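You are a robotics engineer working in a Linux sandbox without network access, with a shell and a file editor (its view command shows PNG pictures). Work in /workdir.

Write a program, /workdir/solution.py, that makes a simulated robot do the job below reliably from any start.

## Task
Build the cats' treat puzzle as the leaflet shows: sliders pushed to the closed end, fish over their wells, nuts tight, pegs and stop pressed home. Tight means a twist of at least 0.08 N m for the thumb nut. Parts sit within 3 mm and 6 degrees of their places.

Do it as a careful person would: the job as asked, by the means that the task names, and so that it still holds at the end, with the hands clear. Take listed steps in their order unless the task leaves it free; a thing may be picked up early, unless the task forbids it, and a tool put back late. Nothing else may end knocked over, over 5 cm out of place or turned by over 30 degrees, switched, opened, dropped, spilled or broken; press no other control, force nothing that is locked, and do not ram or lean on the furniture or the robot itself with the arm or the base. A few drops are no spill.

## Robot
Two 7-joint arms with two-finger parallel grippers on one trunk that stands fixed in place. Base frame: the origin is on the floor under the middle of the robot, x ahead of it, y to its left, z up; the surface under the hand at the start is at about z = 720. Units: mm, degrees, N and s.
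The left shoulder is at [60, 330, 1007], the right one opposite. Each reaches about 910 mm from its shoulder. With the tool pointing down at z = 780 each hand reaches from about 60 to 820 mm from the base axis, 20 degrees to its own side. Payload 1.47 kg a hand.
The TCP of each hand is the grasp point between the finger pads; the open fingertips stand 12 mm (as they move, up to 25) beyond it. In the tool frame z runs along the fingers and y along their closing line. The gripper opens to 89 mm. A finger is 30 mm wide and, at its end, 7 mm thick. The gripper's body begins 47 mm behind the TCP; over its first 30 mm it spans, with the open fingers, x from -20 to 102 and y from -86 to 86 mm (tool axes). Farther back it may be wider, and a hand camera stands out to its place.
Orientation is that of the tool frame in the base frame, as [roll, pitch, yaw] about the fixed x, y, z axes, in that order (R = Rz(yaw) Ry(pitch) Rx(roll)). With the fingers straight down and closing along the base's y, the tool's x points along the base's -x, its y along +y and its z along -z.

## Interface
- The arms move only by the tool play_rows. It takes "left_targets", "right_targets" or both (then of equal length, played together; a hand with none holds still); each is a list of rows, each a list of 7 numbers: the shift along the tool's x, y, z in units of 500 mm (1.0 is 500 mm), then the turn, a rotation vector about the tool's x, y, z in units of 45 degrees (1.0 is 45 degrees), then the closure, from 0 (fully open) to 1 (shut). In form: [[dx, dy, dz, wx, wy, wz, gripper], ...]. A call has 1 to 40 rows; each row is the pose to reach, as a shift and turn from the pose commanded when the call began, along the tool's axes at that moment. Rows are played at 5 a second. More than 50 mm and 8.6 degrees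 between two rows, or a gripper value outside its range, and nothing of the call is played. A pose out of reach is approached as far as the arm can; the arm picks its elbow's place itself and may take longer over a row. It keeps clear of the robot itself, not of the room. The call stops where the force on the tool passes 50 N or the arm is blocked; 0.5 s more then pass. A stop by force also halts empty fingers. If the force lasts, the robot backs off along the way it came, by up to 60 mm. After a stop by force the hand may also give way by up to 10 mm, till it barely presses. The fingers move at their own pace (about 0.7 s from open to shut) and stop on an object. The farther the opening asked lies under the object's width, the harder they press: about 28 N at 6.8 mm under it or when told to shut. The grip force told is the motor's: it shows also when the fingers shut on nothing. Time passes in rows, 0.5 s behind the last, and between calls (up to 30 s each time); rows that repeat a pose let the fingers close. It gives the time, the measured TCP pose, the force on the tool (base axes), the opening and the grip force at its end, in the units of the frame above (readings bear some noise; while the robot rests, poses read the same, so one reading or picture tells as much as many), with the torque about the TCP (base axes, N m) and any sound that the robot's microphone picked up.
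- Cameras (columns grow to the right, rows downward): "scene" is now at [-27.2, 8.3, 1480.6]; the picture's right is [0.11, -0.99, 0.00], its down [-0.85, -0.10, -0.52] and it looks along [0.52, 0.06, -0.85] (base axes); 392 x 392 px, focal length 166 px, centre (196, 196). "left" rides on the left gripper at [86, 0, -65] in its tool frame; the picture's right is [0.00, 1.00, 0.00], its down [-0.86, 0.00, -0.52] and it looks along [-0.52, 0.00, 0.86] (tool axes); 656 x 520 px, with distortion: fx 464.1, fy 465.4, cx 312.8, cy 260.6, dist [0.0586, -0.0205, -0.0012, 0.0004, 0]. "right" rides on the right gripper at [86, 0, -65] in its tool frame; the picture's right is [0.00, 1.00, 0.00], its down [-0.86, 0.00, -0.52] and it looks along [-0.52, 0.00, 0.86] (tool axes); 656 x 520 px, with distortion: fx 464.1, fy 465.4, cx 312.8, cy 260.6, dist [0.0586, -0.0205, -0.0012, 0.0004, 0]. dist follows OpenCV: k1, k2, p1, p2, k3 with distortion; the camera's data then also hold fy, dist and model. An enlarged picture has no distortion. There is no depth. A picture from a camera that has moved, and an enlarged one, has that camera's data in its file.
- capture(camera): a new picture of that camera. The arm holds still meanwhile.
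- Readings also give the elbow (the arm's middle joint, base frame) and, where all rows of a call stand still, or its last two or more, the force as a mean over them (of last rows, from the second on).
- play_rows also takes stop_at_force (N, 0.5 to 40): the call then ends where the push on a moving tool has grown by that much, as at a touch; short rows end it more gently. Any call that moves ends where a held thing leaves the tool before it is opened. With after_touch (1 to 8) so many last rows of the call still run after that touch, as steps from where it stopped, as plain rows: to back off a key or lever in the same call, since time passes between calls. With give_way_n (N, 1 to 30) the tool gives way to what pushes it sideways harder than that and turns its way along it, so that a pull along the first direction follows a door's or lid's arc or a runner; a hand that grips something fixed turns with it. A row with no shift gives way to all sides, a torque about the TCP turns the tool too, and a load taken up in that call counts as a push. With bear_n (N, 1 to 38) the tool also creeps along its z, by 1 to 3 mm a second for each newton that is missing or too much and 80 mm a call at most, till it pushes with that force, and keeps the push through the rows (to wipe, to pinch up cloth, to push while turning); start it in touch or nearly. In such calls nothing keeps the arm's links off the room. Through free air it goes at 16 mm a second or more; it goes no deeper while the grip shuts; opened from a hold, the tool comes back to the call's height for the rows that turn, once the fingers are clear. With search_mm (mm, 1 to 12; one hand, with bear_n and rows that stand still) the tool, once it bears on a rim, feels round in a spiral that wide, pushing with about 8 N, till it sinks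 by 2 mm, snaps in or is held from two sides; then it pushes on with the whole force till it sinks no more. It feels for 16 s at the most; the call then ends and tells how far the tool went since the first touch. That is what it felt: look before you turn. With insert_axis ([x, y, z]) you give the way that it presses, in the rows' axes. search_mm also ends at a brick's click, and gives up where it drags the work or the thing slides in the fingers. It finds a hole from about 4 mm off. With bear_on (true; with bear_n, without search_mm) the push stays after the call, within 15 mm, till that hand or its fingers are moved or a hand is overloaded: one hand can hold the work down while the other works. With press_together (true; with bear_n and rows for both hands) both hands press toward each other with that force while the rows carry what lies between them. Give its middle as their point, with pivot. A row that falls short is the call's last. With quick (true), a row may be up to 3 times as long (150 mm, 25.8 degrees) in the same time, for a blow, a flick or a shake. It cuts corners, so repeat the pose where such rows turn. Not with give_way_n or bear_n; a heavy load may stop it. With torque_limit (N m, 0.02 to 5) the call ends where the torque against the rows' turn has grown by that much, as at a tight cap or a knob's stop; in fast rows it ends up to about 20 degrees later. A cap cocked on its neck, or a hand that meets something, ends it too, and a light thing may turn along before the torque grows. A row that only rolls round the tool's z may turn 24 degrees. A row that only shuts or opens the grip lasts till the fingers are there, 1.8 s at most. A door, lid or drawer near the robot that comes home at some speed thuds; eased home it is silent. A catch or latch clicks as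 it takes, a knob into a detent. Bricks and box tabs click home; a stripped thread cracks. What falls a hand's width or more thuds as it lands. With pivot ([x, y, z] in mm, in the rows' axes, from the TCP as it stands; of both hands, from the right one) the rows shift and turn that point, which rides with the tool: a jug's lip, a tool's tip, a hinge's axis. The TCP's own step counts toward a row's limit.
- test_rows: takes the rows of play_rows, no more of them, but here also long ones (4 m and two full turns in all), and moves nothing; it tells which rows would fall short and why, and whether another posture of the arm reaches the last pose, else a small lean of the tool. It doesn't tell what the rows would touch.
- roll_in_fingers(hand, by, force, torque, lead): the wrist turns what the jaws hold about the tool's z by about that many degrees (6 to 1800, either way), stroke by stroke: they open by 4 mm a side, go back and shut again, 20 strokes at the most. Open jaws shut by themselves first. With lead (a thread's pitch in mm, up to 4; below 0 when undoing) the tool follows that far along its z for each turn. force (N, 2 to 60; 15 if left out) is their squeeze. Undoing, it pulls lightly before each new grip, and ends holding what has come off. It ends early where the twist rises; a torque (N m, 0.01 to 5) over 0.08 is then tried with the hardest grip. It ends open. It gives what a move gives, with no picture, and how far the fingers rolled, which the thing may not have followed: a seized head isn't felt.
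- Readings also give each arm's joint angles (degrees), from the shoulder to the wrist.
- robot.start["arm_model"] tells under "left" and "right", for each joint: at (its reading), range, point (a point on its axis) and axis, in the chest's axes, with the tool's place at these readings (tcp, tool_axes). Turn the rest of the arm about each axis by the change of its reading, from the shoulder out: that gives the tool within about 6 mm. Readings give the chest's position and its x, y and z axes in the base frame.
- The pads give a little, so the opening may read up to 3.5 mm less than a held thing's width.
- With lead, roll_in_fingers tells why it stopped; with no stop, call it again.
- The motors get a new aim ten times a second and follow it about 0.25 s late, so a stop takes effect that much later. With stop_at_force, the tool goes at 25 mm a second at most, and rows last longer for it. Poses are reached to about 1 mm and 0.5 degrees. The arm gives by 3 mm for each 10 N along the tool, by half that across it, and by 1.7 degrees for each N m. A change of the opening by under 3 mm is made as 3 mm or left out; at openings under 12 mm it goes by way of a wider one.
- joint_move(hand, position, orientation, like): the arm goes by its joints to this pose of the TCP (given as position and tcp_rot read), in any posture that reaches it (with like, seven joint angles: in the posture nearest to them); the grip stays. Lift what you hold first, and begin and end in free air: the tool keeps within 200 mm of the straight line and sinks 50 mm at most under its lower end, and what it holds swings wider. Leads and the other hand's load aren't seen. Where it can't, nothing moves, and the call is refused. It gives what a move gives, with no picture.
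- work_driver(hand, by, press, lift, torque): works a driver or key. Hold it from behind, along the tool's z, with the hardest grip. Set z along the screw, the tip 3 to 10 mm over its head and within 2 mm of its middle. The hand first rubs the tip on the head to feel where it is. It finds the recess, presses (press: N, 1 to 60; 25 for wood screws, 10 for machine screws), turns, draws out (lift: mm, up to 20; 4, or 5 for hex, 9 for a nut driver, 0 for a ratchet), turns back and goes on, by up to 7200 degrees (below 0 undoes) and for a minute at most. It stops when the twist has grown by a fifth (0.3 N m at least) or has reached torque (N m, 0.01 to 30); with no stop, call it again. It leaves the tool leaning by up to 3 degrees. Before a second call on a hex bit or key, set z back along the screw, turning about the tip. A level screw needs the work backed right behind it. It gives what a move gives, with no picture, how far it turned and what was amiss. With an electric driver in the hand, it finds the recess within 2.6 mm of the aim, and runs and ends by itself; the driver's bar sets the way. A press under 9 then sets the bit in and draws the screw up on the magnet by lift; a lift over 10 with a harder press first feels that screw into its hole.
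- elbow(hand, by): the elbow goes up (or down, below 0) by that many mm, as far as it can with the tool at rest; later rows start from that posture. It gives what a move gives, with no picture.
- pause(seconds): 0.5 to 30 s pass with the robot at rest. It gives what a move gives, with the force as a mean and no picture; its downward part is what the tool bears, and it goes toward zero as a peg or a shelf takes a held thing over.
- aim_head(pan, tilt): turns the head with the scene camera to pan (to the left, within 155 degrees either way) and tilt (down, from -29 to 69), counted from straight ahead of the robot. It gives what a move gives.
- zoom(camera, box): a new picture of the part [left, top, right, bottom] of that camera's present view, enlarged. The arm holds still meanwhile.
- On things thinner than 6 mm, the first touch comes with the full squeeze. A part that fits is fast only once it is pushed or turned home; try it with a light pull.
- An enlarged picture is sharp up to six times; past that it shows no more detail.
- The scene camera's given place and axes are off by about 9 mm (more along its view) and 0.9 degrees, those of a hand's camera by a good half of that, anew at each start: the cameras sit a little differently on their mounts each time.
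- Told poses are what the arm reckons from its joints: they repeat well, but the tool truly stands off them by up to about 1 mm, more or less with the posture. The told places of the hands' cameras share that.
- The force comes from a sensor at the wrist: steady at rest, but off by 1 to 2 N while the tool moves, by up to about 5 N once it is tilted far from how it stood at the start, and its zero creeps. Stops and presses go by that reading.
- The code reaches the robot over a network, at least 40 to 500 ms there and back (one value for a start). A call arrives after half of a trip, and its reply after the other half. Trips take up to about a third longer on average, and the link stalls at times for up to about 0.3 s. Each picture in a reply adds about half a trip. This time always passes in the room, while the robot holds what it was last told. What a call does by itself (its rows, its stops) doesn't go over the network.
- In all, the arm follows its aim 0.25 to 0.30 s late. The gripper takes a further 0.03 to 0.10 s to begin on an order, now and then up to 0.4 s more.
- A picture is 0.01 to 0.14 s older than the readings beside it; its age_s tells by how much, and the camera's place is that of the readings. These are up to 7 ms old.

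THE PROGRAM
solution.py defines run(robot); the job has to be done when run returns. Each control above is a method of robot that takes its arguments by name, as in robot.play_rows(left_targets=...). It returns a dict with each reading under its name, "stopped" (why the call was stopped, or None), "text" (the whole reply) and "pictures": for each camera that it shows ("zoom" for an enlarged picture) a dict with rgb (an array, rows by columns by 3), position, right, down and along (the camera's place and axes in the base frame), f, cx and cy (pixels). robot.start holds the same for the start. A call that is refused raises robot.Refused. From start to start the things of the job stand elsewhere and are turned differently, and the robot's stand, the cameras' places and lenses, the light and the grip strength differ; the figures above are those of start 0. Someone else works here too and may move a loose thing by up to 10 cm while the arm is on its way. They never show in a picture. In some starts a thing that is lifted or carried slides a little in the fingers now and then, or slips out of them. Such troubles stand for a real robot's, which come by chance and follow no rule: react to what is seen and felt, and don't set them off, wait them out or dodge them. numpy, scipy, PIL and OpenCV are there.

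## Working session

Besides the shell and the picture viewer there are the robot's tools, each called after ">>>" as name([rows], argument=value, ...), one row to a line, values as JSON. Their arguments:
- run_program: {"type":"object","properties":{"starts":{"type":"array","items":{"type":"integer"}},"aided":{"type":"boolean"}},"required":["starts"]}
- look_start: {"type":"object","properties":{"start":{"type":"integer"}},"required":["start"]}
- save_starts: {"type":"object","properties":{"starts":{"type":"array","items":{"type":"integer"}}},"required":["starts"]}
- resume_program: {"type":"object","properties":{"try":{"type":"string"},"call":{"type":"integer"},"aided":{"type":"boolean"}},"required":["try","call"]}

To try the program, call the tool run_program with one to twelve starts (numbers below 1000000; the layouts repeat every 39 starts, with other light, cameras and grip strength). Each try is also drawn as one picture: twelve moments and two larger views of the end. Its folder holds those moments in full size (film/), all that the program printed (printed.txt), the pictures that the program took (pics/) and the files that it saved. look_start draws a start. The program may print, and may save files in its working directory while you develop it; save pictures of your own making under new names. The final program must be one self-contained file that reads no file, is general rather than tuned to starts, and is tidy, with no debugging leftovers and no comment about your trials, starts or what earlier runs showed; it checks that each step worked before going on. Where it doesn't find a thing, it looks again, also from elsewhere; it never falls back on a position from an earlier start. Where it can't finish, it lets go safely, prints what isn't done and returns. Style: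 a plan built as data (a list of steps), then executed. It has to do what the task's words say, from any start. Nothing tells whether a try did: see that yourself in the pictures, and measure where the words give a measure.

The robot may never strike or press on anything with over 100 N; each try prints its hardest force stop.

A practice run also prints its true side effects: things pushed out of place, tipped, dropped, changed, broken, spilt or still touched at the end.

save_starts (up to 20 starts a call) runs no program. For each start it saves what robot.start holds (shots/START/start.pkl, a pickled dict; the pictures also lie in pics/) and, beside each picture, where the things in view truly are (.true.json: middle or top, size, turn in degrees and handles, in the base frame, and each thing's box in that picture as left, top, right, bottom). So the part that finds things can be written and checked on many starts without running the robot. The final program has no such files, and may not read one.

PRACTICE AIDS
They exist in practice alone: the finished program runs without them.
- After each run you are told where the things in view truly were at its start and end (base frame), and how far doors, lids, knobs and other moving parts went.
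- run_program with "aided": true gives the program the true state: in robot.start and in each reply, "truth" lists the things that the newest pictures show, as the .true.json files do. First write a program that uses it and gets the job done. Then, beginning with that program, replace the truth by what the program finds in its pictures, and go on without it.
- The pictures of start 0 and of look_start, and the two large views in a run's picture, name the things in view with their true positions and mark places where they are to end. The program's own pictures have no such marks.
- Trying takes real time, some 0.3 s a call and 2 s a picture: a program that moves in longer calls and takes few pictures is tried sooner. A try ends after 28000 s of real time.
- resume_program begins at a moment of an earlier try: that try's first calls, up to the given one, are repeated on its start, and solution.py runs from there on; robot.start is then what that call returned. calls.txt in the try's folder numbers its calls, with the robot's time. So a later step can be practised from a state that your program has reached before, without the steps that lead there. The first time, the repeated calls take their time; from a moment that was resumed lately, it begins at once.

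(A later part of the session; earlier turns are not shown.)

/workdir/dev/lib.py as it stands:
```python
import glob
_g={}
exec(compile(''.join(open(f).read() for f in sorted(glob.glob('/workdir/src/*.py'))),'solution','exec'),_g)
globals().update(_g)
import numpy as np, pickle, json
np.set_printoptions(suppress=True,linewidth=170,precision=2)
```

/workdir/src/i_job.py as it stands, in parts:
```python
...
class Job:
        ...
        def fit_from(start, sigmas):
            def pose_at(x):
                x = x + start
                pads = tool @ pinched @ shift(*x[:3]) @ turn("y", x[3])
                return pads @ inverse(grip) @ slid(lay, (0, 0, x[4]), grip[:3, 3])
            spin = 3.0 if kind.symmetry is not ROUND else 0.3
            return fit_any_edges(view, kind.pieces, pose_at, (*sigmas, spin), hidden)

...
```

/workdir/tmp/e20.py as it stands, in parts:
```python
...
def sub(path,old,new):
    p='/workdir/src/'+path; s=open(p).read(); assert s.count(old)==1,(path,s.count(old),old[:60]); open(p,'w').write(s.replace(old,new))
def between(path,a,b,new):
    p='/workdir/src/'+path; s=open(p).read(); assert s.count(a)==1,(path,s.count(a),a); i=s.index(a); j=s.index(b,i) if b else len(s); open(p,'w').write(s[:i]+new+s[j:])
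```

```bash
cd /workdir && md5sum solution.py tmp/final_v1.py && diff -r src tmp/src_v9; cat tmp/t68.py
```

```text
abddfe0d1fb71a951c21fa8b2a6c99a9  solution.py
abddfe0d1fb71a951c21fa8b2a6c99a9  tmp/final_v1.py
diff -r src/i_job.py tmp/src_v9/i_job.py
294,295c294,295
<         if best.quality < 0.7:
<             starts = itertools.product((0, -4, 4, -8, 8), (0,), (0, 4, -4, 8, 12), (0, -14, 14), (0,))
---
>         if best.quality < 0.5:
>             starts = itertools.product((0, -4, 4, -8, 8), (0,), (0, 4, -4, 8, 12), (0, -12, 12), (0,))
298c298
<             best = slid_to if slid_to.quality > 1.3 * best.quality else best
---
>             best = slid_to if slid_to.quality > best.quality + 0.12 else best
508c508
<             raise Trouble(f"the slider stopped {abs(short):.0f} mm off its place")
---
>             raise Trouble(f"the slider stopped {short:.0f} mm short of its place")
import sys,glob,time; sys.path.insert(0,'/workdir/dev')
from show import *
import lib
class H: pass
Q=[]; f0=lib._g['fit_any_edges']
def f1(*a):
    r=f0(*a); Q.append(r); return r
lib._g['fit_any_edges']=f1
for run in sys.argv[1:]:
    for f in sorted(glob.glob(f'/workdir/runs/{run}/v*.pkl')):
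        d=pickle.load(open(f,'rb'))
        if d['caller'][-1]!='hover' or 'lay' not in d or 'width' not in d: continue
        v=View(d['pic'],d['cor'],d['gains']); K=KINDS[d['held']]
        j=Job.__new__(Job); j.hand=H(); j.hand.pose=d['tool']; j.width=d['width']; j.hold=d['hold']; j.held=Part(K,d['lay']); Q.clear(); t=time.time()
        try: j.follow_held(v)
        except Trouble as e: print(run,f[-8:-4],K.name,e); continue
        w=max(Q[1:],key=lambda s:s.quality,default=None)
        if w: 
            dist=gap(Q[0].pose,w.pose)
            print(run,f[-8:-4],K.name,'firm %.2f wide %.2f ratio %.2f'%(Q[0].quality,w.quality,w.quality/Q[0].quality),'gap %.1f %.1f'%dist,'SWITCH' if gap(j.held_pose(),Q[0].pose)[0]>1e-3 else '','t%.1f'%(time.time()-t),flush=True)
        else: print(run,f[-8:-4],K.name,'firm %.2f'%Q[0].quality)
```

```bash
cd /workdir && cat src/i_job.py
```

```text
# ---------------------------------------------------------------- the job

CAMERA_SPOT, CAMERA_AXIS = np.array([86.0, 0.0, -65.0]), np.array([-0.518, 0.0, 0.855])
# How to look: from which side (0 is from the shoulder), with which lean, from how far.
BOARD_LOOKS = [(140, 10, 360), (60, 20, 330), (-30, 35, 380)]
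TABLE_LOOK, OVERVIEW = (0, 28, 430), (0, 25, 350)
CLOSER_LOOKS = [(0, 25, 290), (0, 55, 300), (70, 5, 310), (-60, 5, 310)]
# Where each hand looks for parts, with y toward its own side.
SURVEY_SPOTS = [(690, 380), (400, 400)]
FURTHER_SPOTS = [(380, 130), (560, 250), (800, 150), (850, 450), (550, 520), (300, 300), (650, 0)]
OVER_THE_PART, OVER_THE_PLACE = 55.0, 22.0
WELL_SEEN, MOVES_PER_PART = 0.6, 8
NUT_PUSH, NUT_TORQUE = 2.5, 0.15
# A part is lowered in rows of step till the push is force, and then pressed with nudge so that a chamfer guides it.
# It is in once it stands less than slack above its place, or sinks by drop under a rim that it met.
# Each round begins with a look and goes on with probes (shifts in the part's frame), or else with a spiral search.
# Less than threaded above its place it has slipped past the rim, and is only lowered further.
Fit = namedtuple("Fit", "step force nudge slack drop rounds threaded", defaults=[0])
RINGS = [ring(1.4, 0, count=6), ring(2.3, 0, count=12)[1::2], ring(2.7, 0, count=12)[::2]]
ON_THE_RIM, IN_THE_MIDDLE = (3.5, 0, 0), (0, 0, 0)
FITS = {"slider": Fit(2.0, 4.0, 0, 3.0, np.inf, [[(0, y, 0) for y in (0.8, -0.8, 1.6, -1.6)]] * 2),
        "stop": Fit(1.2, 3.0, 4.5, 1.8, 3.0, RINGS),
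        "fish": Fit(2.0, 4.0, 0, 2.5, np.inf, RINGS, threaded=16.0),
        "nut": Fit(2.0, 4.0, 4.5, 7.7, 2.4, [[IN_THE_MIDDLE, *probes] for probes in RINGS]),
        "peg": Fit(2.0, 7.0, 0, 2.4, 1.9, [[ON_THE_RIM, IN_THE_MIDDLE, *probes] for probes in RINGS])}
ROUND_FIT = Fit(2.0, 5.0, 0, 2.5, np.inf, [[], []])
RACK_FIT = Fit(2.0, 7.0, 0, 4.5, np.inf, [np.vstack(RINGS)])
GRIPPED_PRESS, TOP_PRESS, PIN_TILT = 15.0, 44.0, 3.5
# How a fish can swing and a slider run back, and how much of that is let pass (at each tightening of the nut).
FISH_PLAY, FISH_SLACKS = turn("z", np.arange(-90, 90, 0.75)), (3.5, 4.5, 5.5)
SLIDER_PLAY, SLIDER_SLACK = [shift(x) for x in np.arange(-3, 100, 0.5)], 2.5


class Job:
    """The robot at the table, with the skills that the plan's steps call for."""

    def __init__(self, robot):
        self.robot, self.scene = robot, Scene()
        self.hands = {side: Hand(robot, side) for side in SIDES}
        self.hand = self.hands["right"]
        self.held = self.hold = self.width = None
        self.doubtful, self.trying, self.failed = [], [], []

    # ------------------------------------------------------------ looking

    def use(self, side):
        """Work with this hand; the other one waits at its side."""
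        if self.hand is not self.hands[side]:
            self.park(next(hand for hand in self.hands.values() if hand.side != side))
            self.hand = self.hands[side]
            self.hand.heard = ""
        return self.hand

    def park(self, hand):
        sign = SIDES[hand.side]
        hand.travel(shift(280, 560 * sign, 1010) @ pointing(45 * sign, 10), self.scene.relief())

    def look_at(self, target, around, lean, distance):
        """A picture of a spot, from as near to the wanted viewpoint as the arm gets."""
        hand, relief = self.hand, self.scene.relief()
        outward = heading(target - shoulder(hand.side))
        for share, change in itertools.product((1, 0.5, 0), (0, -10, 10, -20, 20)):
            tool = pointing(outward - share * around * SIDES[hand.side], lean + change)
            tool[:3, 3] = target - tool[:3, :3] @ (CAMERA_SPOT + distance * CAMERA_AXIS)
            if relief.judge(hand.side, tool, (FULL_OPENING,))[1] < 5:
                if not self.held:
                    hand.asked = FULL_OPENING
                hand.travel(tool, relief, self.load())
                return hand.look()
        raise OutOfReach(f"the {hand.side} hand cannot look at {target.round()}")

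    def look_at_spot(self, x, y):
        return self.look_at(np.array([x, y * SIDES[self.hand.side], TABLE]), *TABLE_LOOK)

    def spot_board(self):
        """Find the board roughly with the head's camera."""
        found = search_board(View(self.robot.start["pictures"]["scene"]))
        for pan, tilt in [(0, 55), (15, 45), (-15, 65)]:
            if found.quality > 0.55:
                break
            for hand in self.hands.values():
                self.park(hand)
            self.robot.aim_head(pan=pan, tilt=tilt)
            found = search_board(View(self.robot.capture(camera="scene")["pictures"]["scene"]))
        if found.quality < 0.45:
            raise Trouble("the board was not found")
        self.scene.board = found.pose

    def calibrate_camera(self):
        """Calibrate the working hand's camera on the board; gives the pictures taken."""
        hand, scene = self.hand, self.scene
        for offset in (0, -25, 25):
            views, tools = [], []
            for around, lean, distance in BOARD_LOOKS:
                views.append(self.look_at(placed(scene.board, BOARD_TOP * UP), around + offset, lean, distance))
                tools.append(hand.pose)
            scene.board = search_board(views[-1]).pose
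            correction, board = calibrate(views, tools, scene.board)
            if board.quality > 0.85:
                hand.correction, scene.board = correction, board.pose
                for view in views:
                    view.pose = view.told @ correction
                return views
        raise Trouble(f"the {hand.side} camera could not be calibrated")

    def survey(self):
        """Find the board, the leaflet and the parts."""
        scene, views = self.scene, []
        self.spot_board()
        for side, hand in self.hands.items():
            hand.gains = View(self.robot.start["pictures"][side]).gains
            self.use(side)
            views += self.calibrate_camera()
            views += [self.look_at_spot(*spot) for spot in SURVEY_SPOTS]
        leaflet = search_leaflet(views)
        for spot in [(720, 100), (650, -100)]:
            if leaflet.quality < 0.5:
                views.append(self.look_at_spot(*spot))
                leaflet = search_leaflet(views)
        scene.leaflet = leaflet.pose
        scene.map_table(views)
        for view in views:
            scene.update(view, KINDS.values())
        self.search(lambda: any(scene.missing(kind) > 0 for kind in KINDS.values()), KINDS.values())

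    def search(self, lacking, kinds):
        """Look over the table from further viewpoints for as long as something is lacking."""
        scene = self.scene
        for side in sorted(SIDES, key=lambda side: side != self.hand.side):
            for spot in FURTHER_SPOTS + SURVEY_SPOTS:
                if not lacking():
                    return
                self.use(side)
                try:
                    view = self.look_at_spot(*spot)
                except OutOfReach:
                    continue
                scene.update(view, kinds)
                for kind in kinds:
                    stray = scene.study([view], kind) if scene.missing(kind) > 0 else None
                    if stray:
                        self.find_anew(stray)

    def find_board_again(self):
        """The board is not where it was."""
        scene = self.scene
        for look in [TABLE_LOOK, (40, 20, 430), (-40, 20, 430)]:
            view = self.look_at(placed(scene.board, BOARD_TOP * UP), *look)
            rough = search_board(view).pose
            rough = min([rough, rough @ turn("z", 180.0)], key=lambda pose: gap(pose, scene.board)[1])
            hidden = widened(view.fingers | view.silhouette(scene.built_pieces(), rough), 6)
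            found = fit_edges(view, BOARD_EDGES, rough, hidden, rough[:3, 3], (30, 30, 5), (20, 12, 6, 3, 2))
            if found.quality > 0.6:
                scene.board = found.pose
                return
        raise Trouble("the board was lost")

    def follow_board(self, view, point):
        """Refine the board's pose near a point; tells whether it is still about where it was."""
        hidden = self.scene.covered(view)
        if self.held:
            hidden |= widened(view.silhouette(self.held.kind.pieces, self.held_pose()), 8)
        found = fit_edges(view, BOARD_EDGES, self.scene.board, hidden, point, (3, 3, 0.3), (20, 10, 5, 3, 2))
        if found.quality > 0.4:
            self.scene.board = found.pose
        return found.quality > 0.4

    def find_anew(self, part):
        """Forget a part and look for it from several sides, around the place where it was."""
        kind, scene, spot = part.kind, self.scene, part.centre()
        scene.forget(part)
        for _ in range(2):
            spot[2], views = TABLE + 20, []
            for look in CLOSER_LOOKS:
                with contextlib.suppress(OutOfReach):
                    views.append(self.look_at(spot, *look))
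            found = scene.study(views, kind) if views else None
            if not found or np.linalg.norm((found.centre() - spot)[:2]) < 75:
                break
            spot = found.centre()
        if found:
            scene.note(found)
        for view in views:
            scene.update(view, [kind])
        for other in scene.parts(kind):
            other.studied |= np.linalg.norm((other.centre() - spot)[:2]) < 75

    # ------------------------------------------------------------ taking and carrying

    def held_pose(self):
        return self.hand.pose @ inverse(self.hold)

    def still_holds(self):
        return self.hand.opening > self.width - 6

    def load(self):
        return corners_of(self.held.kind, inverse(self.hold)) if self.held else np.zeros((0, 3))

    def choose(self, kind, places):
        """The easiest part of a kind and its next move toward the board; a part that is astray comes first."""
        scene = self.scene
        self.search(lambda: not scene.parts(kind), [kind])
        goals = [scene.board @ place for place in places]
        parts = sorted(scene.parts(kind), key=lambda part: (
            not part.astray, not is_upright(part.pose), part.quality < WELL_SEEN, gap(part.pose, goals[0])[0]))
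        if not parts:
            raise Trouble(f"no {kind.name} was found")
        options = []
        for part in parts if not parts[0].astray else ():
            planner = Planner(kind, scene.relief(part), self.hand.side, goals, scene.rack_places(), self.failed)
            options.append((planner.without_table(part.pose), part, planner))
            if options[-1][0].cost < GOOD_ENOUGH:
                break
        move, chosen, _ = min(options, key=lambda option: option[0].cost, default=(NO_MOVE, parts[0], None))
        for _, part, planner in options:
            if move.cost > EXTRA_MOVE + 2 * GOOD_ENOUGH:
                staged = planner.by_table(part.pose, scene.free_spots(planner.relief, part.pose, goals[0]), move.cost)
                move, chosen = (staged, part) if staged.side else (move, chosen)
        if not move.side:
            planner = Planner(kind, scene.relief(chosen, hollows=True), self.hand.side, failed=self.failed)
            move = planner.anyhow(chosen.pose, scene.free_spots(planner.relief, chosen.pose, goals[0])[:5])
        if not move.side:
            self.doubtful += [part for part in scene.loose if np.linalg.norm(part.centre() - chosen.centre()) < 70]
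            raise Trouble(f"no {kind.name} is in reach")
        return chosen, move

    def take(self, part, move):
        """Look at a part and its neighbours from close by; grips it, and tells so, if they lie as expected."""
        hand, kind, scene = self.use(move.side), part.kind, self.scene
        hand.asked = move.grasp.width + ROOM_TO_TAKE
        hand.travel(raised(twisted(kind, part.pose, move.grasp.askew) @ move.hold, OVER_THE_PART), scene.relief())
        view = hand.look()
        pose, quality = fit_part(view, kind, part.pose, scene.mask(view, kind), view.fingers, (14, 8, 4, 2))
        distance, angle = gap(pose, part.pose)
        if quality < (0.2 if part.studied else 0.4) or distance > 6 or angle > 8:
            self.find_anew(part)
            return False
        part.pose, part.quality = pose, NEAR_BONUS * quality + 0.15
        scene.update(view, KINDS.values())
        part.quality, tool = 1.0, twisted(kind, pose, move.grasp.askew) @ move.hold
        fingers = placed(tool, gripper_points(move.grasp.width, hand.asked))
        if part not in scene.loose or scene.relief(part).clearances(fingers)[0] < -1:
            return False
        self.lay_hold(part, move, tool)
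        return True

    def lay_hold(self, part, move, tool):
        self.doubtful.append(part)
        self.close_on(part.kind, tool, move.grasp.width)
        self.doubtful.pop()
        self.scene.forget(part)
        self.trying = [move.goal @ move.hold]
        off = to_vector(inverse(tool) @ self.hand.pose)
        self.held, self.hold = part, move.hold @ from_vector(off * [1, 0, 1, 0, 1, 0])

    def tidy(self, part, move):
        """Put a part that is astray or hemmed in on a free spot, and see how it comes to lie."""
        hand, scene, tool = self.use(move.side), self.scene, part.pose @ move.hold
        hand.asked = move.grasp.width + ROOM_TO_LEAVE
        hand.travel(raised(tool, OVER_THE_PART), scene.relief())
        self.lay_hold(part, move, tool)
        part.pose = move.goal
        hand.travel(raised(move.goal @ self.hold, OVER_THE_PLACE), scene.relief(), self.load())
        hand.feel(raised(hand.aim, -OVER_THE_PLACE - 10), force=3, step=4)
        self.let_go()
        self.find_anew(Part(part.kind, move.goal))

    def close_on(self, kind, tool, width):
        """Go down around a part by feel and grip it."""
        hand, self.width = self.hand, width
        if hand.pose[2, 3] > tool[2, 3] + 28:
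            hand.move(raised(tool, 25))
        if hand.feel(tool, force=8, step=5) and hand.pose[2, 3] > tool[2, 3] + 2:
            raise Trouble(f"the fingers met something on their way to the {kind.name}")
        hand.grip(width - 10)
        if not -5 < hand.opening - width < 4:
            raise Trouble(f"the {kind.name} was not gripped")

    def follow_held(self, view):
        """Measure how the part sits in the fingers; it may have slid or turned between the pads."""
        kind, tool, lay = self.held.kind, self.hand.pose, self.held.pose
        hidden, pinched = widened(view.fingers, 2), shift(z=fingertip(self.width) - 8)
        grip = lay @ self.hold @ pinched

        def fit_from(start, sigmas):
            def pose_at(x):
                x = x + start
                pads = tool @ pinched @ shift(*x[:3]) @ turn("y", x[3])
                return pads @ inverse(grip) @ slid(lay, (0, 0, x[4]), grip[:3, 3])
            spin = 3.0 if kind.symmetry is not ROUND else 0.3
            return fit_any_edges(view, kind.pieces, pose_at, (*sigmas, spin), hidden)
< truncated lines 292-369 >
...ose, hidden, goal[:3, 3], (4, 4, 1.5), (20, 10, 5, 3, 2))
            if found.quality < 0.35:
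                self.doubtful.append(rack)
                raise Trouble("the rack is not where it was")
            goal, rack.pose = found.pose @ inverse(rack.pose) @ goal, found.pose
            if not self.insert(goal, RACK_FIT, RACK_FIT.rounds[0]):
                raise Trouble(f"the {kind.name} does not go into the rack")
        else:
            self.hand.feel(raised(self.approach(goal), -10), force=3)
        self.scene.loose.append(Part(kind, goal))
        self.let_go()

    def fetch(self, step):
        """Take a part with a grasp that suits its place; gives its turn about the place's axis."""
        for _ in range(MOVES_PER_PART):
            part, move = self.choose(step.kind, step.places)
            self.trying = [part.pose @ move.hold]
            if part.quality < WELL_SEEN and not part.studied:
                self.find_anew(part)
            elif move.target == "anyhow":
                self.tidy(part, move)
            elif self.take(part, move):
                if move.target == "board":
                    return inverse(self.scene.board @ step.places[0]) @ move.goal
                self.set_aside(move.goal)
        raise Trouble(f"no grasp of the {step.kind.name} suits its place")

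    # ------------------------------------------------------------ working in the board

    def bring(self, step):
        """Fetch a part and set it into the board; the fingers stay on it."""
        scene, place = self.scene, step.places[0] @ self.fetch(step)
        fit = FITS.get(step.kind.name, ROUND_FIT)
        for probes in fit.rounds:
            if not self.follow_board(self.hover(scene.board @ place), placed(scene.board, place[:3, 3])):
                self.find_board_again()
                self.follow_board(self.hover(scene.board @ place), placed(scene.board, place[:3, 3]))
            fingers = gripper_points(self.width, self.width + ROOM_TO_LEAVE)
            if scene.relief().clearances(placed(scene.board @ place @ self.hold, fingers))[0] < -2.5:
                raise Trouble(f"the {step.kind.name} has shifted in the fingers")
            self.hand.heard = ""
            if self.insert(scene.board @ place, fit, probes):
                self.held, scene.built[step.words] = None, Part(step.kind, place)
                return
        raise Trouble(f"the {step.kind.name} does not go in")

    def reach_over(self, step, grasps=None, room=ROOM_TO_TAKE + 4):
        """Bring open fingers straight over the step's part; gives their pose on it."""
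        scene, part = self.scene, self.scene.built[step.words]
        pose = scene.board @ part.pose
        kind = part.kind._replace(grasps=grasps or part.kind.grasps[:1], symmetry=ONE_WAY)
        move = Planner(kind, scene.relief(part), self.hand.side).move(pose, [pose], "board")
        if not move.side:
            raise OutOfReach(f"the {kind.name} cannot be reached from above")
        hand, self.hold, self.width = self.use(move.side), move.hold, move.grasp.width
        hand.asked = move.grasp.width + room
        hand.travel(raised(pose @ move.hold, 45), scene.relief())
        self.inspect(step)
        return scene.board @ part.pose @ move.hold

    def seat(self, step):
        """Have the step's part in the board and the fingers on it, be it for the first time or again."""
        if step.words in self.scene.built:
            self.close_on(step.kind, self.reach_over(step), self.width)
        else:
            self.bring(step)

    def sighting(self, part, view):
        """Where a picture shows a part of the board, from where it should be; None if it is not there."""
        scene, hidden = self.scene, widened(view.fingers, 2)
        self.follow_board(view, placed(scene.board, part.pose[:3, 3]))
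        goal, sunk = scene.board @ part.pose, BOARD_TOP - part.pose[2, 3]
        pieces = [np.maximum(piece, (-np.inf, -np.inf, sunk)) for piece in part.kind.pieces
                  if piece[:, 2].max() > sunk + 1]
        tips, turns = 0.01 if is_upright(part.kind.rest) else 8, 8 if part.kind.symmetry is ONE_WAY else 0.01
        seen = fit_any_edges(view, pieces, lambda x: goal @ from_vector(x), (0.7, 0.7, 2, tips, tips, turns), hidden)
        shown, coloured = overlap(view, pieces, seen.pose, view.mask(part.kind.colour), hidden)
        return inverse(goal) @ seen.pose if shown > 0.2 and seen.quality + coloured > 1.1 else None

    def inspect(self, step):
        """How far the step's part shows to be off its place; if it is gone, it is looked for."""
        scene, part = self.scene, self.scene.built[step.words]
        offset = self.sighting(part, self.hand.look())
        if offset is None:
            back = self.hand.aim, self.hand.asked
            self.find_board_again()
            offset = self.sighting(part, self.look_at(placed(scene.board, part.pose[:3, 3]), *CLOSER_LOOKS[0]))
            if offset is None:
                del scene.built[step.words]
                self.find_anew(Part(part.kind, scene.board @ part.pose))
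                raise Trouble(f"the {part.kind.name} is not in its place")
            self.hand.asked = back[1]
            self.hand.travel(back[0], scene.relief())
        return offset

    def locate(self, step, pieces, changes):
        """Look at some pieces of the step's part, which is free to move in one way; gives the change that shows."""
        scene, part, place = self.scene, self.scene.built[step.words], step.places[-1]
        view = self.look_at(centre_of(part.kind, scene.board @ place), *CLOSER_LOOKS[0])
        if not self.follow_board(view, placed(scene.board, place[:3, 3])):
            self.find_board_again()
        alike = [piece for other in scene.built.values() if other is not part and other.kind is part.kind
                 for piece in other.pieces()]
        votes = (view.mask(part.kind.colour) - 0.5) * ~(view.fingers | view.silhouette(alike, scene.board))
        change = max(changes, key=lambda change: votes[view.silhouette(pieces, scene.board @ place @ change)].sum())
        part.pose = place @ change
        return change

    def swing_of(self, step):
        """How far a fish is turned off its well."""
        return heading(self.locate(step, step.kind.pieces, FISH_PLAY)[:, 0])

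    # ------------------------------------------------------------ the skills

    def set_in(self, step):
        """A fish on its stud, a cup in its recess or a lid on its cup."""
        if step.words not in self.scene.built:
            self.bring(step)
            self.let_go()
        self.inspect(step)

    def keep_on(self, step):
        """A lid still on its cup at the end, or else put on again."""
        self.look_at(placed(self.scene.board, BOARD_TOP * UP), *OVERVIEW)
        self.set_in(step.other)

    def slide_in(self, step):
        """A slider into the bay, and along the channel till it meets the end or the slider before it."""
        self.seat(step)
        hand, scene, part = self.hand, self.scene, self.scene.built[step.words]
        end = scene.board @ shift(*step.places[-1][:3, 3] - part.pose[:3, 3]) @ part.pose
        tool, along = raised(end @ self.hold, self.above(end) + 0.5), -scene.board[:3, 0]
        hand.feel(shift(*-8 * along) @ tool, force=8, step=5)
        hand.feel(shift(*5 * along) @ tool, force=4, step=1.5)
        short = (end[:3, 3] - self.held_pose()[:3, 3]) @ along
        part.pose = shift(short) @ inverse(scene.board) @ end
        self.let_go()
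        self.inspect(step)
        if abs(short) > 2.5:
            raise Trouble(f"the slider stopped {abs(short):.0f} mm off its place")

    def keep_closed(self, step):
        """The sliders pushed to the closed end again, if the last one has been moved."""
        if self.locate(step.other, SLIDER_IN_SIGHT, SLIDER_PLAY)[0, 3] > SLIDER_SLACK:
            self.slide_in(step.other)

    def screw_on(self, step):
        """A nut tight on its stud; if the fish under it has turned, that is put right and the nut tightened anew."""
        for slack in FISH_SLACKS:
            self.tighten(step)
            if abs(self.swing_of(step.other)) < slack:
                return
            self.seat(step)
            self.hand.roll(-120, 3 * NUT_TORQUE)
            self.let_go()
            self.line_up(step.other)
        raise Trouble("the fish does not stay over its well")

    def tighten(self, step):
        """Roll a nut on till the twist rises; it starts under a light push, so that the thread takes."""
        self.seat(step)
        self.hand.bear(NUT_PUSH, depth=2.5)
        for _ in range(3):
            tight = self.hand.roll(1800, NUT_TORQUE)
            if tight or self.sighting(self.scene.built[step.words], self.hand.look()) is None:
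                break
        self.let_go()
        height = self.inspect(step)[2, 3]
        if not tight or height > 2.5:
            raise Trouble("the nut is not tight")

    def line_up(self, step):
        """Swing a fish about its stud, by the tail, till it lies over its well."""
        scene, part, swing = self.scene, self.scene.built[step.words], self.swing_of(step)
        self.close_on(part.kind, self.reach_over(step, TAIL_GRASPS), self.width)
        swings = np.linspace(swing, 0, 8)[1:]
        self.hand.move(*scene.board @ step.places[0] @ turn("z", swings) @ self.hold)
        part.pose = step.places[0]
        self.let_go()

    def plug_in(self, step):
        """A pin into its hole, set upright if it leans, and pressed till it snaps."""
        if step.words not in self.scene.built:
            self.bring(step)
            self.scene.built[step.words].snapped = self.hand.press(GRIPPED_PRESS, depth=5)
            self.let_go()
        part, offset = self.scene.built[step.words], self.inspect(step)
        if tilt(offset) > PIN_TILT:
            with contextlib.suppress(OutOfReach):
                self.straighten(step, heading(offset[:3, 2]))
        if not part.snapped:
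            self.press_on_top(step)
        part.pose = raised(step.places[0], -PIN_PROUD)
        self.inspect(step)

    def straighten(self, step, towards):
        """Fingers that close along the way in which a pin leans set it upright; it is pressed in their grip."""
        part = self.scene.built[step.words]
        grasp = part.kind.grasps[0]._replace(spins=(towards - 90, towards + 90))
        self.close_on(part.kind, self.reach_over(step, [grasp], room=26), self.width)
        self.hand.heard = ""
        part.snapped |= self.hand.press(GRIPPED_PRESS, depth=7)
        self.let_go()

    def press_on_top(self, step):
        """Press a pin home with the tips of the shut fingers."""
        part, tool = self.scene.built[step.words], self.reach_over(step)
        hand = self.hand
        top = TABLE + step.places[0][2, 3] - PIN_PROUD + corners_of(part.kind)[:, 2].max() + fingertip(0)
        hand.heard = ""
        hand.grip(0.0)
        hand.move(raised(tool, top + PIN_PROUD + 8 - tool[2, 3]))
        hand.feel(raised(tool, top - 6 - tool[2, 3]), force=3)
        snapped = hand.press(TOP_PRESS, depth=hand.pose[2, 3] - top + 4)
        proud = hand.pose[2, 3] - top
        hand.rise(12)
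        self.let_go(30)
        if not snapped and abs(proud) > 1.5:
            raise Trouble(f"the {part.kind.name} does not go home")

    def recover(self):
        """Free the hand after trouble, with its part put back, and look anew at what is in doubt."""
        hand = self.hand
        if not self.held or self.still_holds():
            self.failed += self.trying
        self.trying = []
        if self.held and self.still_holds():
            with contextlib.suppress(Trouble):
                hand.rise(15)
                self.set_aside(self.held.pose)
        if self.held:
            self.doubtful.append(Part(self.held.kind, self.held_pose()))
            if self.still_holds():
                hand.feel(raised(hand.aim, -150), force=3, step=5)
        self.held = None
        hand.grip(min(FULL_OPENING, hand.opening + ROOM_TO_LEAVE))
        hand.settle()
        hand.rise(40)
        if not self.doubtful:
            self.park(hand)
        while self.doubtful:
            self.find_anew(self.doubtful.pop())


# ---------------------------------------------------------------- the plan

# places: the poses that the part takes in turn, in the board's frame; other: a step whose part must stay put.
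Step = namedtuple("Step", "words skill kind places other", defaults=[None, None, None])
ATTEMPTS = 8


def make_plan(board):
    """The leaflet's steps; the pegs go in from the far side, so that none stands in the way."""
    holes = sorted(PEG_HOLES, key=lambda hole: -np.linalg.norm(placed(board, (*hole, 0)) - shoulder("right")))
    sliders = [Step(f"slider {i + 1} at the closed end", Job.slide_in, KINDS["slider"],
                    [shift(x, CHANNEL_Y, FLOOR) for x in (BAY_X, CHANNEL_END + 25 + 50 * i)]) for i in range(3)]
    stop = Step("stop pressed home", Job.plug_in, KINDS["stop"], [shift(*STOP_HOLE, FLOOR - STEM + PIN_PROUD)])
    fish = [Step(f"fish {i + 1} over its well", Job.set_in, KINDS["fish"], [shift(*stud, BOARD_TOP)])
            for i, stud in enumerate(STUDS)]
    nuts = [Step(f"nut {i + 1} tight", Job.screw_on, KINDS["nut"], [shift(*stud, BOARD_TOP + FISH_THICK + 1)], fish[i])
            for i, stud in enumerate(STUDS)]
    pegs = [Step(f"peg {i + 1} pressed home", Job.plug_in, KINDS["peg"], [shift(*hole, BOARD_TOP - STEM + PIN_PROUD)])
            for i, hole in enumerate(holes)]
    cups = [Step(f"{name} in its recess", Job.set_in, KINDS[name], [shift(*centre, FLOOR)])
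            for name, centre in RECESSES.items()]
    lids = [Step(f"lid on the {name}", Job.set_in, KINDS["lid"], [shift(*centre, FLOOR + CUP_HEIGHTS[name] - LID_PLUG)])
            for name, centre in RECESSES.items()]
    checks = [Step("sliders still at the closed end", Job.keep_closed, other=sliders[-1]),
              *[Step(f"{lid.words} still", Job.keep_on, other=lid) for lid in lids]]
    return [*sliders, stop, *fish, *nuts, *pegs, *cups, *lids, *checks]


def attempt(job, words, action):
    """Do something, trying again after trouble; tells whether it worked."""
    job.trying, job.failed = [], []
    for _ in range(ATTEMPTS):
        try:
            action()
            return True
        except Trouble as trouble:
            print(f"{words}: {trouble}")
            with contextlib.suppress(Trouble):
                job.recover()
    return False


def run(robot):
    job = Job(robot)
    surveyed = attempt(job, "survey", job.survey)
    plan = make_plan(job.scene.board if surveyed else np.eye(4))
    while surveyed and plan and attempt(job, plan[0].words, functools.partial(plan[0].skill, job, plan[0])):
        plan.pop(0)
    attempt(job, "hands clear", functools.partial(job.park, job.hand))
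    print("Not done: " + "; ".join(step.words for step in plan) if plan else "The puzzle is built.")
```

```bash
cd /workdir && sed -n 280,372p src/i_job.py; grep -n "(-30, 2)" -B12 -A12 src/b_shapes.py; cat tmp/t67.py; cat tmp/t56.py
```

```text
        """Measure how the part sits in the fingers; it may have slid or turned between the pads."""
        kind, tool, lay = self.held.kind, self.hand.pose, self.held.pose
        hidden, pinched = widened(view.fingers, 2), shift(z=fingertip(self.width) - 8)
        grip = lay @ self.hold @ pinched

        def fit_from(start, sigmas):
            def pose_at(x):
                x = x + start
                pads = tool @ pinched @ shift(*x[:3]) @ turn("y", x[3])
                return pads @ inverse(grip) @ slid(lay, (0, 0, x[4]), grip[:3, 3])
            spin = 3.0 if kind.symmetry is not ROUND else 0.3
            return fit_any_edges(view, kind.pieces, pose_at, (*sigmas, spin), hidden)

        best = fit_from(np.zeros(5), (0.6, 0.4, 0.6, 0.6))
        if best.quality < 0.7:
            starts = itertools.product((0, -4, 4, -8, 8), (0,), (0, 4, -4, 8, 12), (0, -14, 14), (0,))
            fits = [fit_from(np.array(start), (3, 0.4, 3, 6)) for start in starts]
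            slid_to = max(fits, key=lambda seen: seen.quality)
            best = slid_to if slid_to.quality > 1.3 * best.quality else best
        if best.quality < 0.35:
            raise Trouble(f"the {kind.name} is not seen in the fingers")
        self.hold = inverse(best.pose) @ tool

    def rim_height(self, goal):
        """How far over a pose the held part is clear of everything."""
        underside = np.vstack([piece * [share, share, 1] for piece in self.held.kind.pieces for share in (0, 0.5, 1)])
        return -self.scene.relief().clearances(placed(goal, underside))[1]

    def hover(self, goal):
        """Carry the part to over a pose; gives a picture taken there."""
        tool = raised(goal @ self.hold, self.rim_height(goal) + OVER_THE_PLACE)
        self.hand.travel(tool, self.scene.relief(), self.load())
        if not self.still_holds():
            raise Trouble(f"the {self.held.kind.name} was dropped")
        view = self.hand.look()
        self.follow_held(view)
        return view

    def above(self, goal):
        """How far the held part is above a pose."""
        return self.held_pose()[2, 3] - goal[2, 3]

    def approach(self, goal):
        """Bring the part to just over its place; gives the tool's pose for that place."""
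        self.hand.move(raised(goal @ self.hold, self.rim_height(goal) + 5))
        return goal @ self.hold

    def insert(self, goal, fit, probes):
        """Lower the part into its place, feeling for the hole on a rim; tells whether it went in."""
        hand, heights = self.hand, []

        def sink(tool, force):
            hand.feel(raised(tool, -10), force, fit.step)
            if fit.slack < self.above(goal) < fit.threaded:
                hand.feel(raised(tool, -10), 1.5 * force, fit.step)
            if fit.nudge:
                hand.nudge(fit.nudge)
            heights.append(self.above(goal))
            return heights[-1] <= max(fit.slack, max(heights) - fit.drop)

        def push_on():
            return sink(raised(hand.aim, 2 - max(0, self.above(goal))), 1.5 * fit.force)

        if sink(self.approach(goal), fit.force):
            return True
        for probe in probes:
            tool = goal @ shift(*probe) @ self.hold
            hand.move(raised(hand.aim, 7), raised(tool, heights[-1] + 7))
            if sink(tool, fit.force):
                return True
        if len(probes):
            return False
        if push_on():
            return True
        hand.search_hole(4)
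        return push_on()

    def let_go(self, height=OVER_THE_PART):
        self.hand.grip(self.width + ROOM_TO_LEAVE)
        self.held = None
        self.hand.settle()
        self.hand.rise(height)

    def set_aside(self, goal):
        """Put the part on the table or into the rack, to take it anew."""
        kind, rack = self.held.kind, self.scene.rack()
        view = self.hover(goal)
        if is_upright(goal) and not is_upright(kind.rest):
            hidden = widened(view.fingers | view.silhouette(kind.pieces, self.held_pose()), 6)
            found = fit_edges(view, RACK_EDGES, rack.pose, hidden, goal[:3, 3], (4, 4, 1.5), (20, 10, 5, 3, 2))
            if found.quality < 0.35:
                self.doubtful.append(rack)
                raise Trouble("the rack is not where it was")
123-
124-def knob(radius, low, high):
125-    return turned((radius, low), (radius, high - 2.8), (radius - 0.8, high - 0.8), (radius - 2.8, high))
126-
127-
128-# What shows of a slider between the channel's lips.
129-SLIDER_IN_SIGHT = [block((-25, 25), (-6, 6), (5.8,)), knob(8, 5.8, 32)]
130-FIN = np.array([(x, y, z) for x, y in [(56, 0), (56, 6), (69.6, 14.6), (66, 0)] for z in (0, FISH_THICK)])
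131-
132-KINDS = {kind.name: kind for kind in [
133-    standing("slider", "blue", 3, [prism([(25, 16), (21, 20), (-21, 20), (-25, 16)], 0, 5.8), knob(8, 5.8, 32)],
134-             upright_grasps(16, 17), HALF_TURN),
135:    pin("stop", "red", 1, 11, [(11, 33.2), (10.2, 35.2), (8.3, 36)], [(60, 0), (55, 1), (-30, 2), (-35, 2)]),
136-    standing("fish", "orange", 2,
137-             [prism([(-14, 0), (-9, 9), (2, 15), (20, 18), (40, 15), (56, 6)], 0, FISH_THICK), FIN, FIN * [1, -1, 1]],
138-             fish_grasps(), ONE_WAY),
139-    standing("nut", "white", 2, [turned((12.5, 0), (12.5, 12), (10.8, 16))], upright_grasps(24, 4, steepest=0),
140-             mark=ring(3.3, 0)),
141-    pin("peg", "green", 6, 8, [(7.4, 38.1), (6.4, 43.4), (5.1, 45.4), (2.8, 46.6), (0, 47)],
142:        [(60, 0), (55, 1), (65, 1), (-30, 2), (-35, 2)]),
143-    *[standing(name, name.split()[0], 1, [turned((23, 0), (23, height))],
144-               upright_grasps(46, max(17, height - 22)), mark=ring(20, height))
145-      for name, height in CUP_HEIGHTS.items()],
146-    standing("lid", "brown", 3,
147-             [turned((19, 0), (19, LID_PLUG)), turned((24, LID_PLUG), (24, 9.2), (23.3, 10)), knob(7.3, 10, 27)],
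148-             upright_grasps(14, 12.5), mark=ring(19, 0)),
149-    standing("rack", "brown", 1, [block((-65, 65), (-40, 40), (0, RACK_TOP))], [], HALF_TURN),
150-]}
151-
import sys,glob; sys.path.insert(0,'/workdir/dev')
from show import *
import lib
R='/workdir/runs/036_start332/pics/'
M=np.eye(4); M[:3,3]=86,0,-65; M[:3,:3]=np.c_[(0,1,0),(-0.855,0,-0.518),(-0.518,0,0.855)]; M[:3,:3]=Rotation.from_matrix(M[:3,:3]).as_matrix()
def pic(n):
    p=json.load(open(R+n+'.json')); p['rgb']=cv2.imread(R+n+'.png')[...,::-1].copy(); return p
g=View(pic('000_right')).gains
vs=[View(pic(n+'_right'),gains=g) for n in ('029','033','037')]
cor,b=calibrate(vs,[v.told@inverse(M) for v in vs],search_board(vs[-1]).pose); print(to_vector(cor),b.quality)
K=KINDS['peg']; ims=[]
class H: pass
Q=[]; f0=lib._g['fit_any_edges']
def f1(*a):
    r=f0(*a); Q.append(r); return r
lib._g['fit_any_edges']=f1
j=Job.__new__(Job); j.hand=H(); j.width=16; j.hold=None
for n in ('401','425','449'):
    v=View(pic(n+'_right'),cor,g); tool=v.told@inverse(M); lean=angle_between(tool[:3,2],-UP)
    if j.hold is None:
        gr=min([x for x in K.grasps if x.final and x.pose[0,2]>0 and x.spins==HALF_TURN],key=lambda x:abs(angle_between(x.pose[:3,2],-UP)-lean)); j.hold=gr.pose
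    j.hand.pose=tool; j.held=Part(K,shift(700,0,720)@K.rest); Q.clear()
    p0=j.held_pose(); j.follow_held(v); p1=j.held_pose()
    print(n,'lean %.1f'%lean,'before',p0[:3,3],'fitted',p1[:3,3],'tilt %.1f'%tilt(p1),'firm q %.2f'%Q[0].quality,len(Q))
    hid=widened(v.fingers,2); piv=shift(z=fingertip(16)-8); res=[]
    for x,zz,a in itertools.product((0,-4,4),(0,4,-4),(-36,-24,-12,0,12,24,36)):
        r=f0(v,K.pieces,lambda u:tool@piv@shift(x+u[0],u[1],zz+u[2])@turn('y',a+u[3])@inverse(piv)@inverse(gr.pose),(3,.4,3,6),hid); res.append((r.quality,r.pose))
    res.sort(key=lambda r:-r[0])
    for q,p in res[:5]: print('    q%.2f'%q,to_vector(inverse(tool@piv)@p@gr.pose@piv))
    z=4; im=cv2.resize(v.rgb.clip(0,255).astype('u1'),None,fx=z,fy=z,interpolation=cv2.INTER_CUBIC); im=cv2.convertScaleAbs(im,alpha=1.4)
    outline(im,v,K.pieces,p0,(255,255,255),z); outline(im,v,K.pieces,p1,(255,0,255),z); outline(im,v,K.pieces,res[0][1],(0,255,255),z)
    ims.append(im[1050:1800,1100:1550])
cv2.imwrite('/workdir/tmp/s1.png',np.hstack(ims)[...,::-1])
"survey vs truth, then a dry run of the plan"
import sys,glob,time; sys.path.insert(0,'/workdir/dev')
from show import *
NAMES={'blue slider':'slider','cup lid':'lid','orange fish':'fish','green peg':'peg','thumb nut':'nut','peg rack':'rack'}
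class H:
    def __init__(s,side): s.side=side
class Dry(Job):
    def __init__(s,scene): s.scene=scene; s.hand=H('right'); s.failed=[]; s.doubtful=[]
    def search(s,*a): pass
for run in sys.argv[1:]:
    sc=pickle.load(open(f'/workdir/runs/{run}/scene.pkl','rb')); truth={}
    for f in sorted(glob.glob(f'/workdir/runs/{run}/v*.pkl')):
        for t in pickle.load(open(f,'rb'))['truth'] or []:
            truth[(t['name'],tuple(np.round(t['centre'])))]=t
    s=Scene(); s.board,s.leaflet,s.bare,s.inland=sc['board'],sc['leaflet'],sc['bare'],sc['inland']
    s.loose=[Part(KINDS[k],p,q,st,a) for k,p,q,st,a in sc['loose']]
    notes=[]
    for (n,c),t in truth.items():
        k=NAMES.get(n,'stop' if 'stop' in n else n)
        if k not in KINDS: continue
        ps=s.parts(KINDS[k]); p=min(ps,key=lambda p:np.linalg.norm(p.centre()-c),default=None)
        if p is None or np.linalg.norm(p.centre()-c)>4: notes.append((k,[int(x) for x in c],None if p is None else (round(float(np.linalg.norm(p.centre()-c))),round(float(p.quality),2))))
    print(run,'missing',{k.name:s.missing(k) for k in KINDS.values() if s.missing(k)},'off',notes,'astray',[p.kind.name for p in s.loose if p.astray])
    j=Dry(s); out=[]
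    for st in make_plan(s.board):
        if st.kind is None: continue
        seq=''
        try:
            for _ in range(8):
                part,mv=j.choose(st.kind,st.places); j.hand.side=mv.side; seq+=mv.target[0]+'%.0f'%mv.cost; s.forget(part)
                if mv.target=='board': s.built[st.words]=Part(st.kind,st.places[-1]); break
                s.loose.append(Part(st.kind,laid_to_rest(st.kind,mv.goal) if mv.target=='anyhow' else mv.goal))
            else: seq+='!!'
        except Trouble as e: seq+=' !!'+str(e)
        out.append(st.kind.name[:2]+':'+seq)
    print('   ',' '.join(out),flush=True)
```

```bash
cd /workdir && cat tmp/e20.py && ls runs | tail -60 | tr '\n' ' ' && for r in runs/*; do n=$(ls $r/v*.pkl 2>/dev/null | wc -l); [ $n -gt 100 ] && echo -n "$r:$n "; done; grep -n "def pin" -A22 src/b_shapes.py
```

```text
import sys; sys.path.insert(0,'/workdir/tmp')
def sub(path,old,new):
    p='/workdir/src/'+path; s=open(p).read(); assert s.count(old)==1,(path,s.count(old),old[:60]); open(p,'w').write(s.replace(old,new))
def between(path,a,b,new):
    p='/workdir/src/'+path; s=open(p).read(); assert s.count(a)==1,(path,s.count(a),a); i=s.index(a); j=s.index(b,i) if b else len(s); open(p,'w').write(s[:i]+new+s[j:])
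013_start1 013_start19 013_start36 014_start11 014_start22 014_start3 015_start12 015_start23 015_start4 016_start44 016_start45 016_start46 017_start48 017_start52 017_start84 018_start52 019_start52 020_start12 020_start23 020_start4 021_start4 022_start4 023_start4 024_start53 024_start54 024_start55 025_start135 025_start137 025_start138 025_start141 025_start142 025_start143 025_start144 025_start146 025_start147 025_start148 025_start149 025_start150 030_start118 030_start119 030_start125 030_start127 030_start134 030_start136 030_start145 030_start151 030_start152 030_start153 030_start154 030_start155 031_start135 031_start142 031_start147 032_start142 033_start142 034_start142 035_start142 036_start332 036_start338 036_start346 runs/012_start1:149 runs/015_start12:116 runs/016_start44:133 runs/016_start46:106 runs/017_start52:113 runs/024_start54:106 runs/024_start55:118 runs/031_start135:112 runs/031_start142:128 runs/031_start147:105 76:def pinch(width, lowest, lean=0.0, past=None):
77-    """The tool gripping across the z axis, its pads down to lowest and that far past the axis."""
78-    past = PAD_HALF + abs(lean) / 4 if past is None else past
79-    sine, cosine = np.sin(np.radians(abs(lean))), np.cos(np.radians(lean))
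80-    tip = shift(np.sign(lean) * (past - PAD_HALF * cosine), 0, lowest + PAD_HALF * sine)
81-    return tip @ pointing(0, lean) @ shift(z=-fingertip(width))
82-
83-
84-def upright_grasps(width, lowest, spins=ROUND, steepest=35):
85-    return [Grasp(pinch(width, lowest, lean), width, spins, abs(lean) / 10, abs(lean) <= steepest)
86-            for lean in (0, 20, -20, 35)]
87-
88-
89-def fish_grasps():
90-    return [grasp._replace(pose=shift(20) @ turn("z", side) @ grasp.pose)
91-            for grasp in upright_grasps(36, 2, ONE_WAY) for side in HALF_TURN]
92-
93-
94-TAIL_GRASPS = [Grasp(shift(54) @ turn("z", side) @ pinch(30, 2), 30, ONE_WAY, 0, True) for side in HALF_TURN]
95-# The lean and askew with which a lying pin is moved on the table.
96-LYING_GRASPS = [(0, 0), (25, 0), (45, 0), (60, 0), (55, 20), (55, -20)]
97-
98-
99:def pin(name, colour, count, radius, crown, leans):
100-    """A peg or the stop: a body on a stem, which lies on the table."""
101-    pieces = [turned((radius, STEM), *crown), turned((3.8, 0), (4.9, 1.1), (4.9, STEM))]
102-    width, length = 2 * radius, crown[-1][1]
103-    taper = heading((crown[0][1] - STEM, radius - crown[0][0]))
104-    rest = shift(STEM - length / 2, 0, radius) @ turn("y", 90 + taper) @ shift(z=-STEM)
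105-    grasps = [Grasp(pinch(width, 25), width, ROUND, 0, True)]
106-    grasps += [Grasp(pinch(width, 21.5, lean, past), width, ROUND, lean / 10, True)
107-               for lean, past in ((20, 24), (35, 21))]
108-    grasps += [Grasp(pinch(width, STEM + 2, lean, radius - 1.5), width, HALF_TURN, cost, True)
109-               for lean, cost in leans]
110-    for side, (lean, askew) in itertools.product(range(0, 360, 90), LYING_GRASPS):
111-        across = side % 180 == 0
112-        span, middle = (width, STEM / 3) if across else (length, 0)
113-        pose = inverse(rest) @ shift(middle) @ turn("z", side) @ pinch(span, 1.5, lean)
114-        if across or not askew:
115-            grasps.append(Grasp(pose, span, ONE_WAY, lean / 25 + abs(askew) / 4 + (0 if across else 3), False, askew))
116-    return Kind(name, colour, count, pieces, rest, ROUND, ROUND, grasps)
117-
118-
119-def standing(name, colour, count, pieces, grasps, symmetry=ROUND, mark=None):
120-    yaws = {ROUND: ONE_WAY, HALF_TURN: range(0, 180, 15), ONE_WAY: ROUND}[symmetry]
121-    return Kind(name, colour, count, pieces, np.eye(4), symmetry, yaws, grasps, mark)
```

```bash
cd /workdir/tmp && cat > e60.py <<'EOF'
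from e20 import *
between('i_job.py','        if best.quality < 0.7:\n','        if best.quality < 0.35:','''        for slip in SLIPS:
            if best.quality < slip.doubt:
                fits = [fit_from(np.array(start), slip.sigmas) for start in itertools.product(*slip.starts)]
                slid_to = max(fits, key=lambda seen: seen.quality)
                best = slid_to if slid_to.quality > best.quality + slip.gain else best
''')
sub('i_job.py','''NUT_PUSH, NUT_TORQUE =''','''# A held part that fits its picture worse than doubt may have slid or tipped; that must fit better by gain.
Slip = namedtuple("Slip", "doubt gain starts sigmas")
SLIPS = [Slip(0.5, 0.12, [(0, -4, 4, -8, 8), (0,), (0, 4, -4, 8, 12), (0, -12, 12), (0,)], (3, 0.4, 3, 6)),
         Slip(0.65, 0.22, [(0,), (0,), (0,), (-24, -12, 12, 24), (0,)], (1, 0.4, 1, 6))]
NUT_PUSH, NUT_TORQUE =''')
EOF
python e60.py && cd .. && cat dev/lib.py | head -30; cat dev/build.py
```

```text
import glob
_g={}
exec(compile(''.join(open(f).read() for f in sorted(glob.glob('/workdir/src/*.py'))),'solution','exec'),_g)
globals().update(_g)
import numpy as np, pickle, json
np.set_printoptions(suppress=True,linewidth=170,precision=2)
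import glob,sys
src=''.join(open(f).read() for f in sorted(glob.glob('/workdir/src/*.py')))
if len(sys.argv)>1:
    src+=open('/workdir/dev/hooks.py').read()+'ONLY = lambda w, b: '+sys.argv[1]+'\n'
    if len(sys.argv)>2: src+=open(sys.argv[2]).read()
open('/workdir/solution.py','w').write(src); compile(src,'s','exec'); print(len(src.splitlines()),'lines')
```

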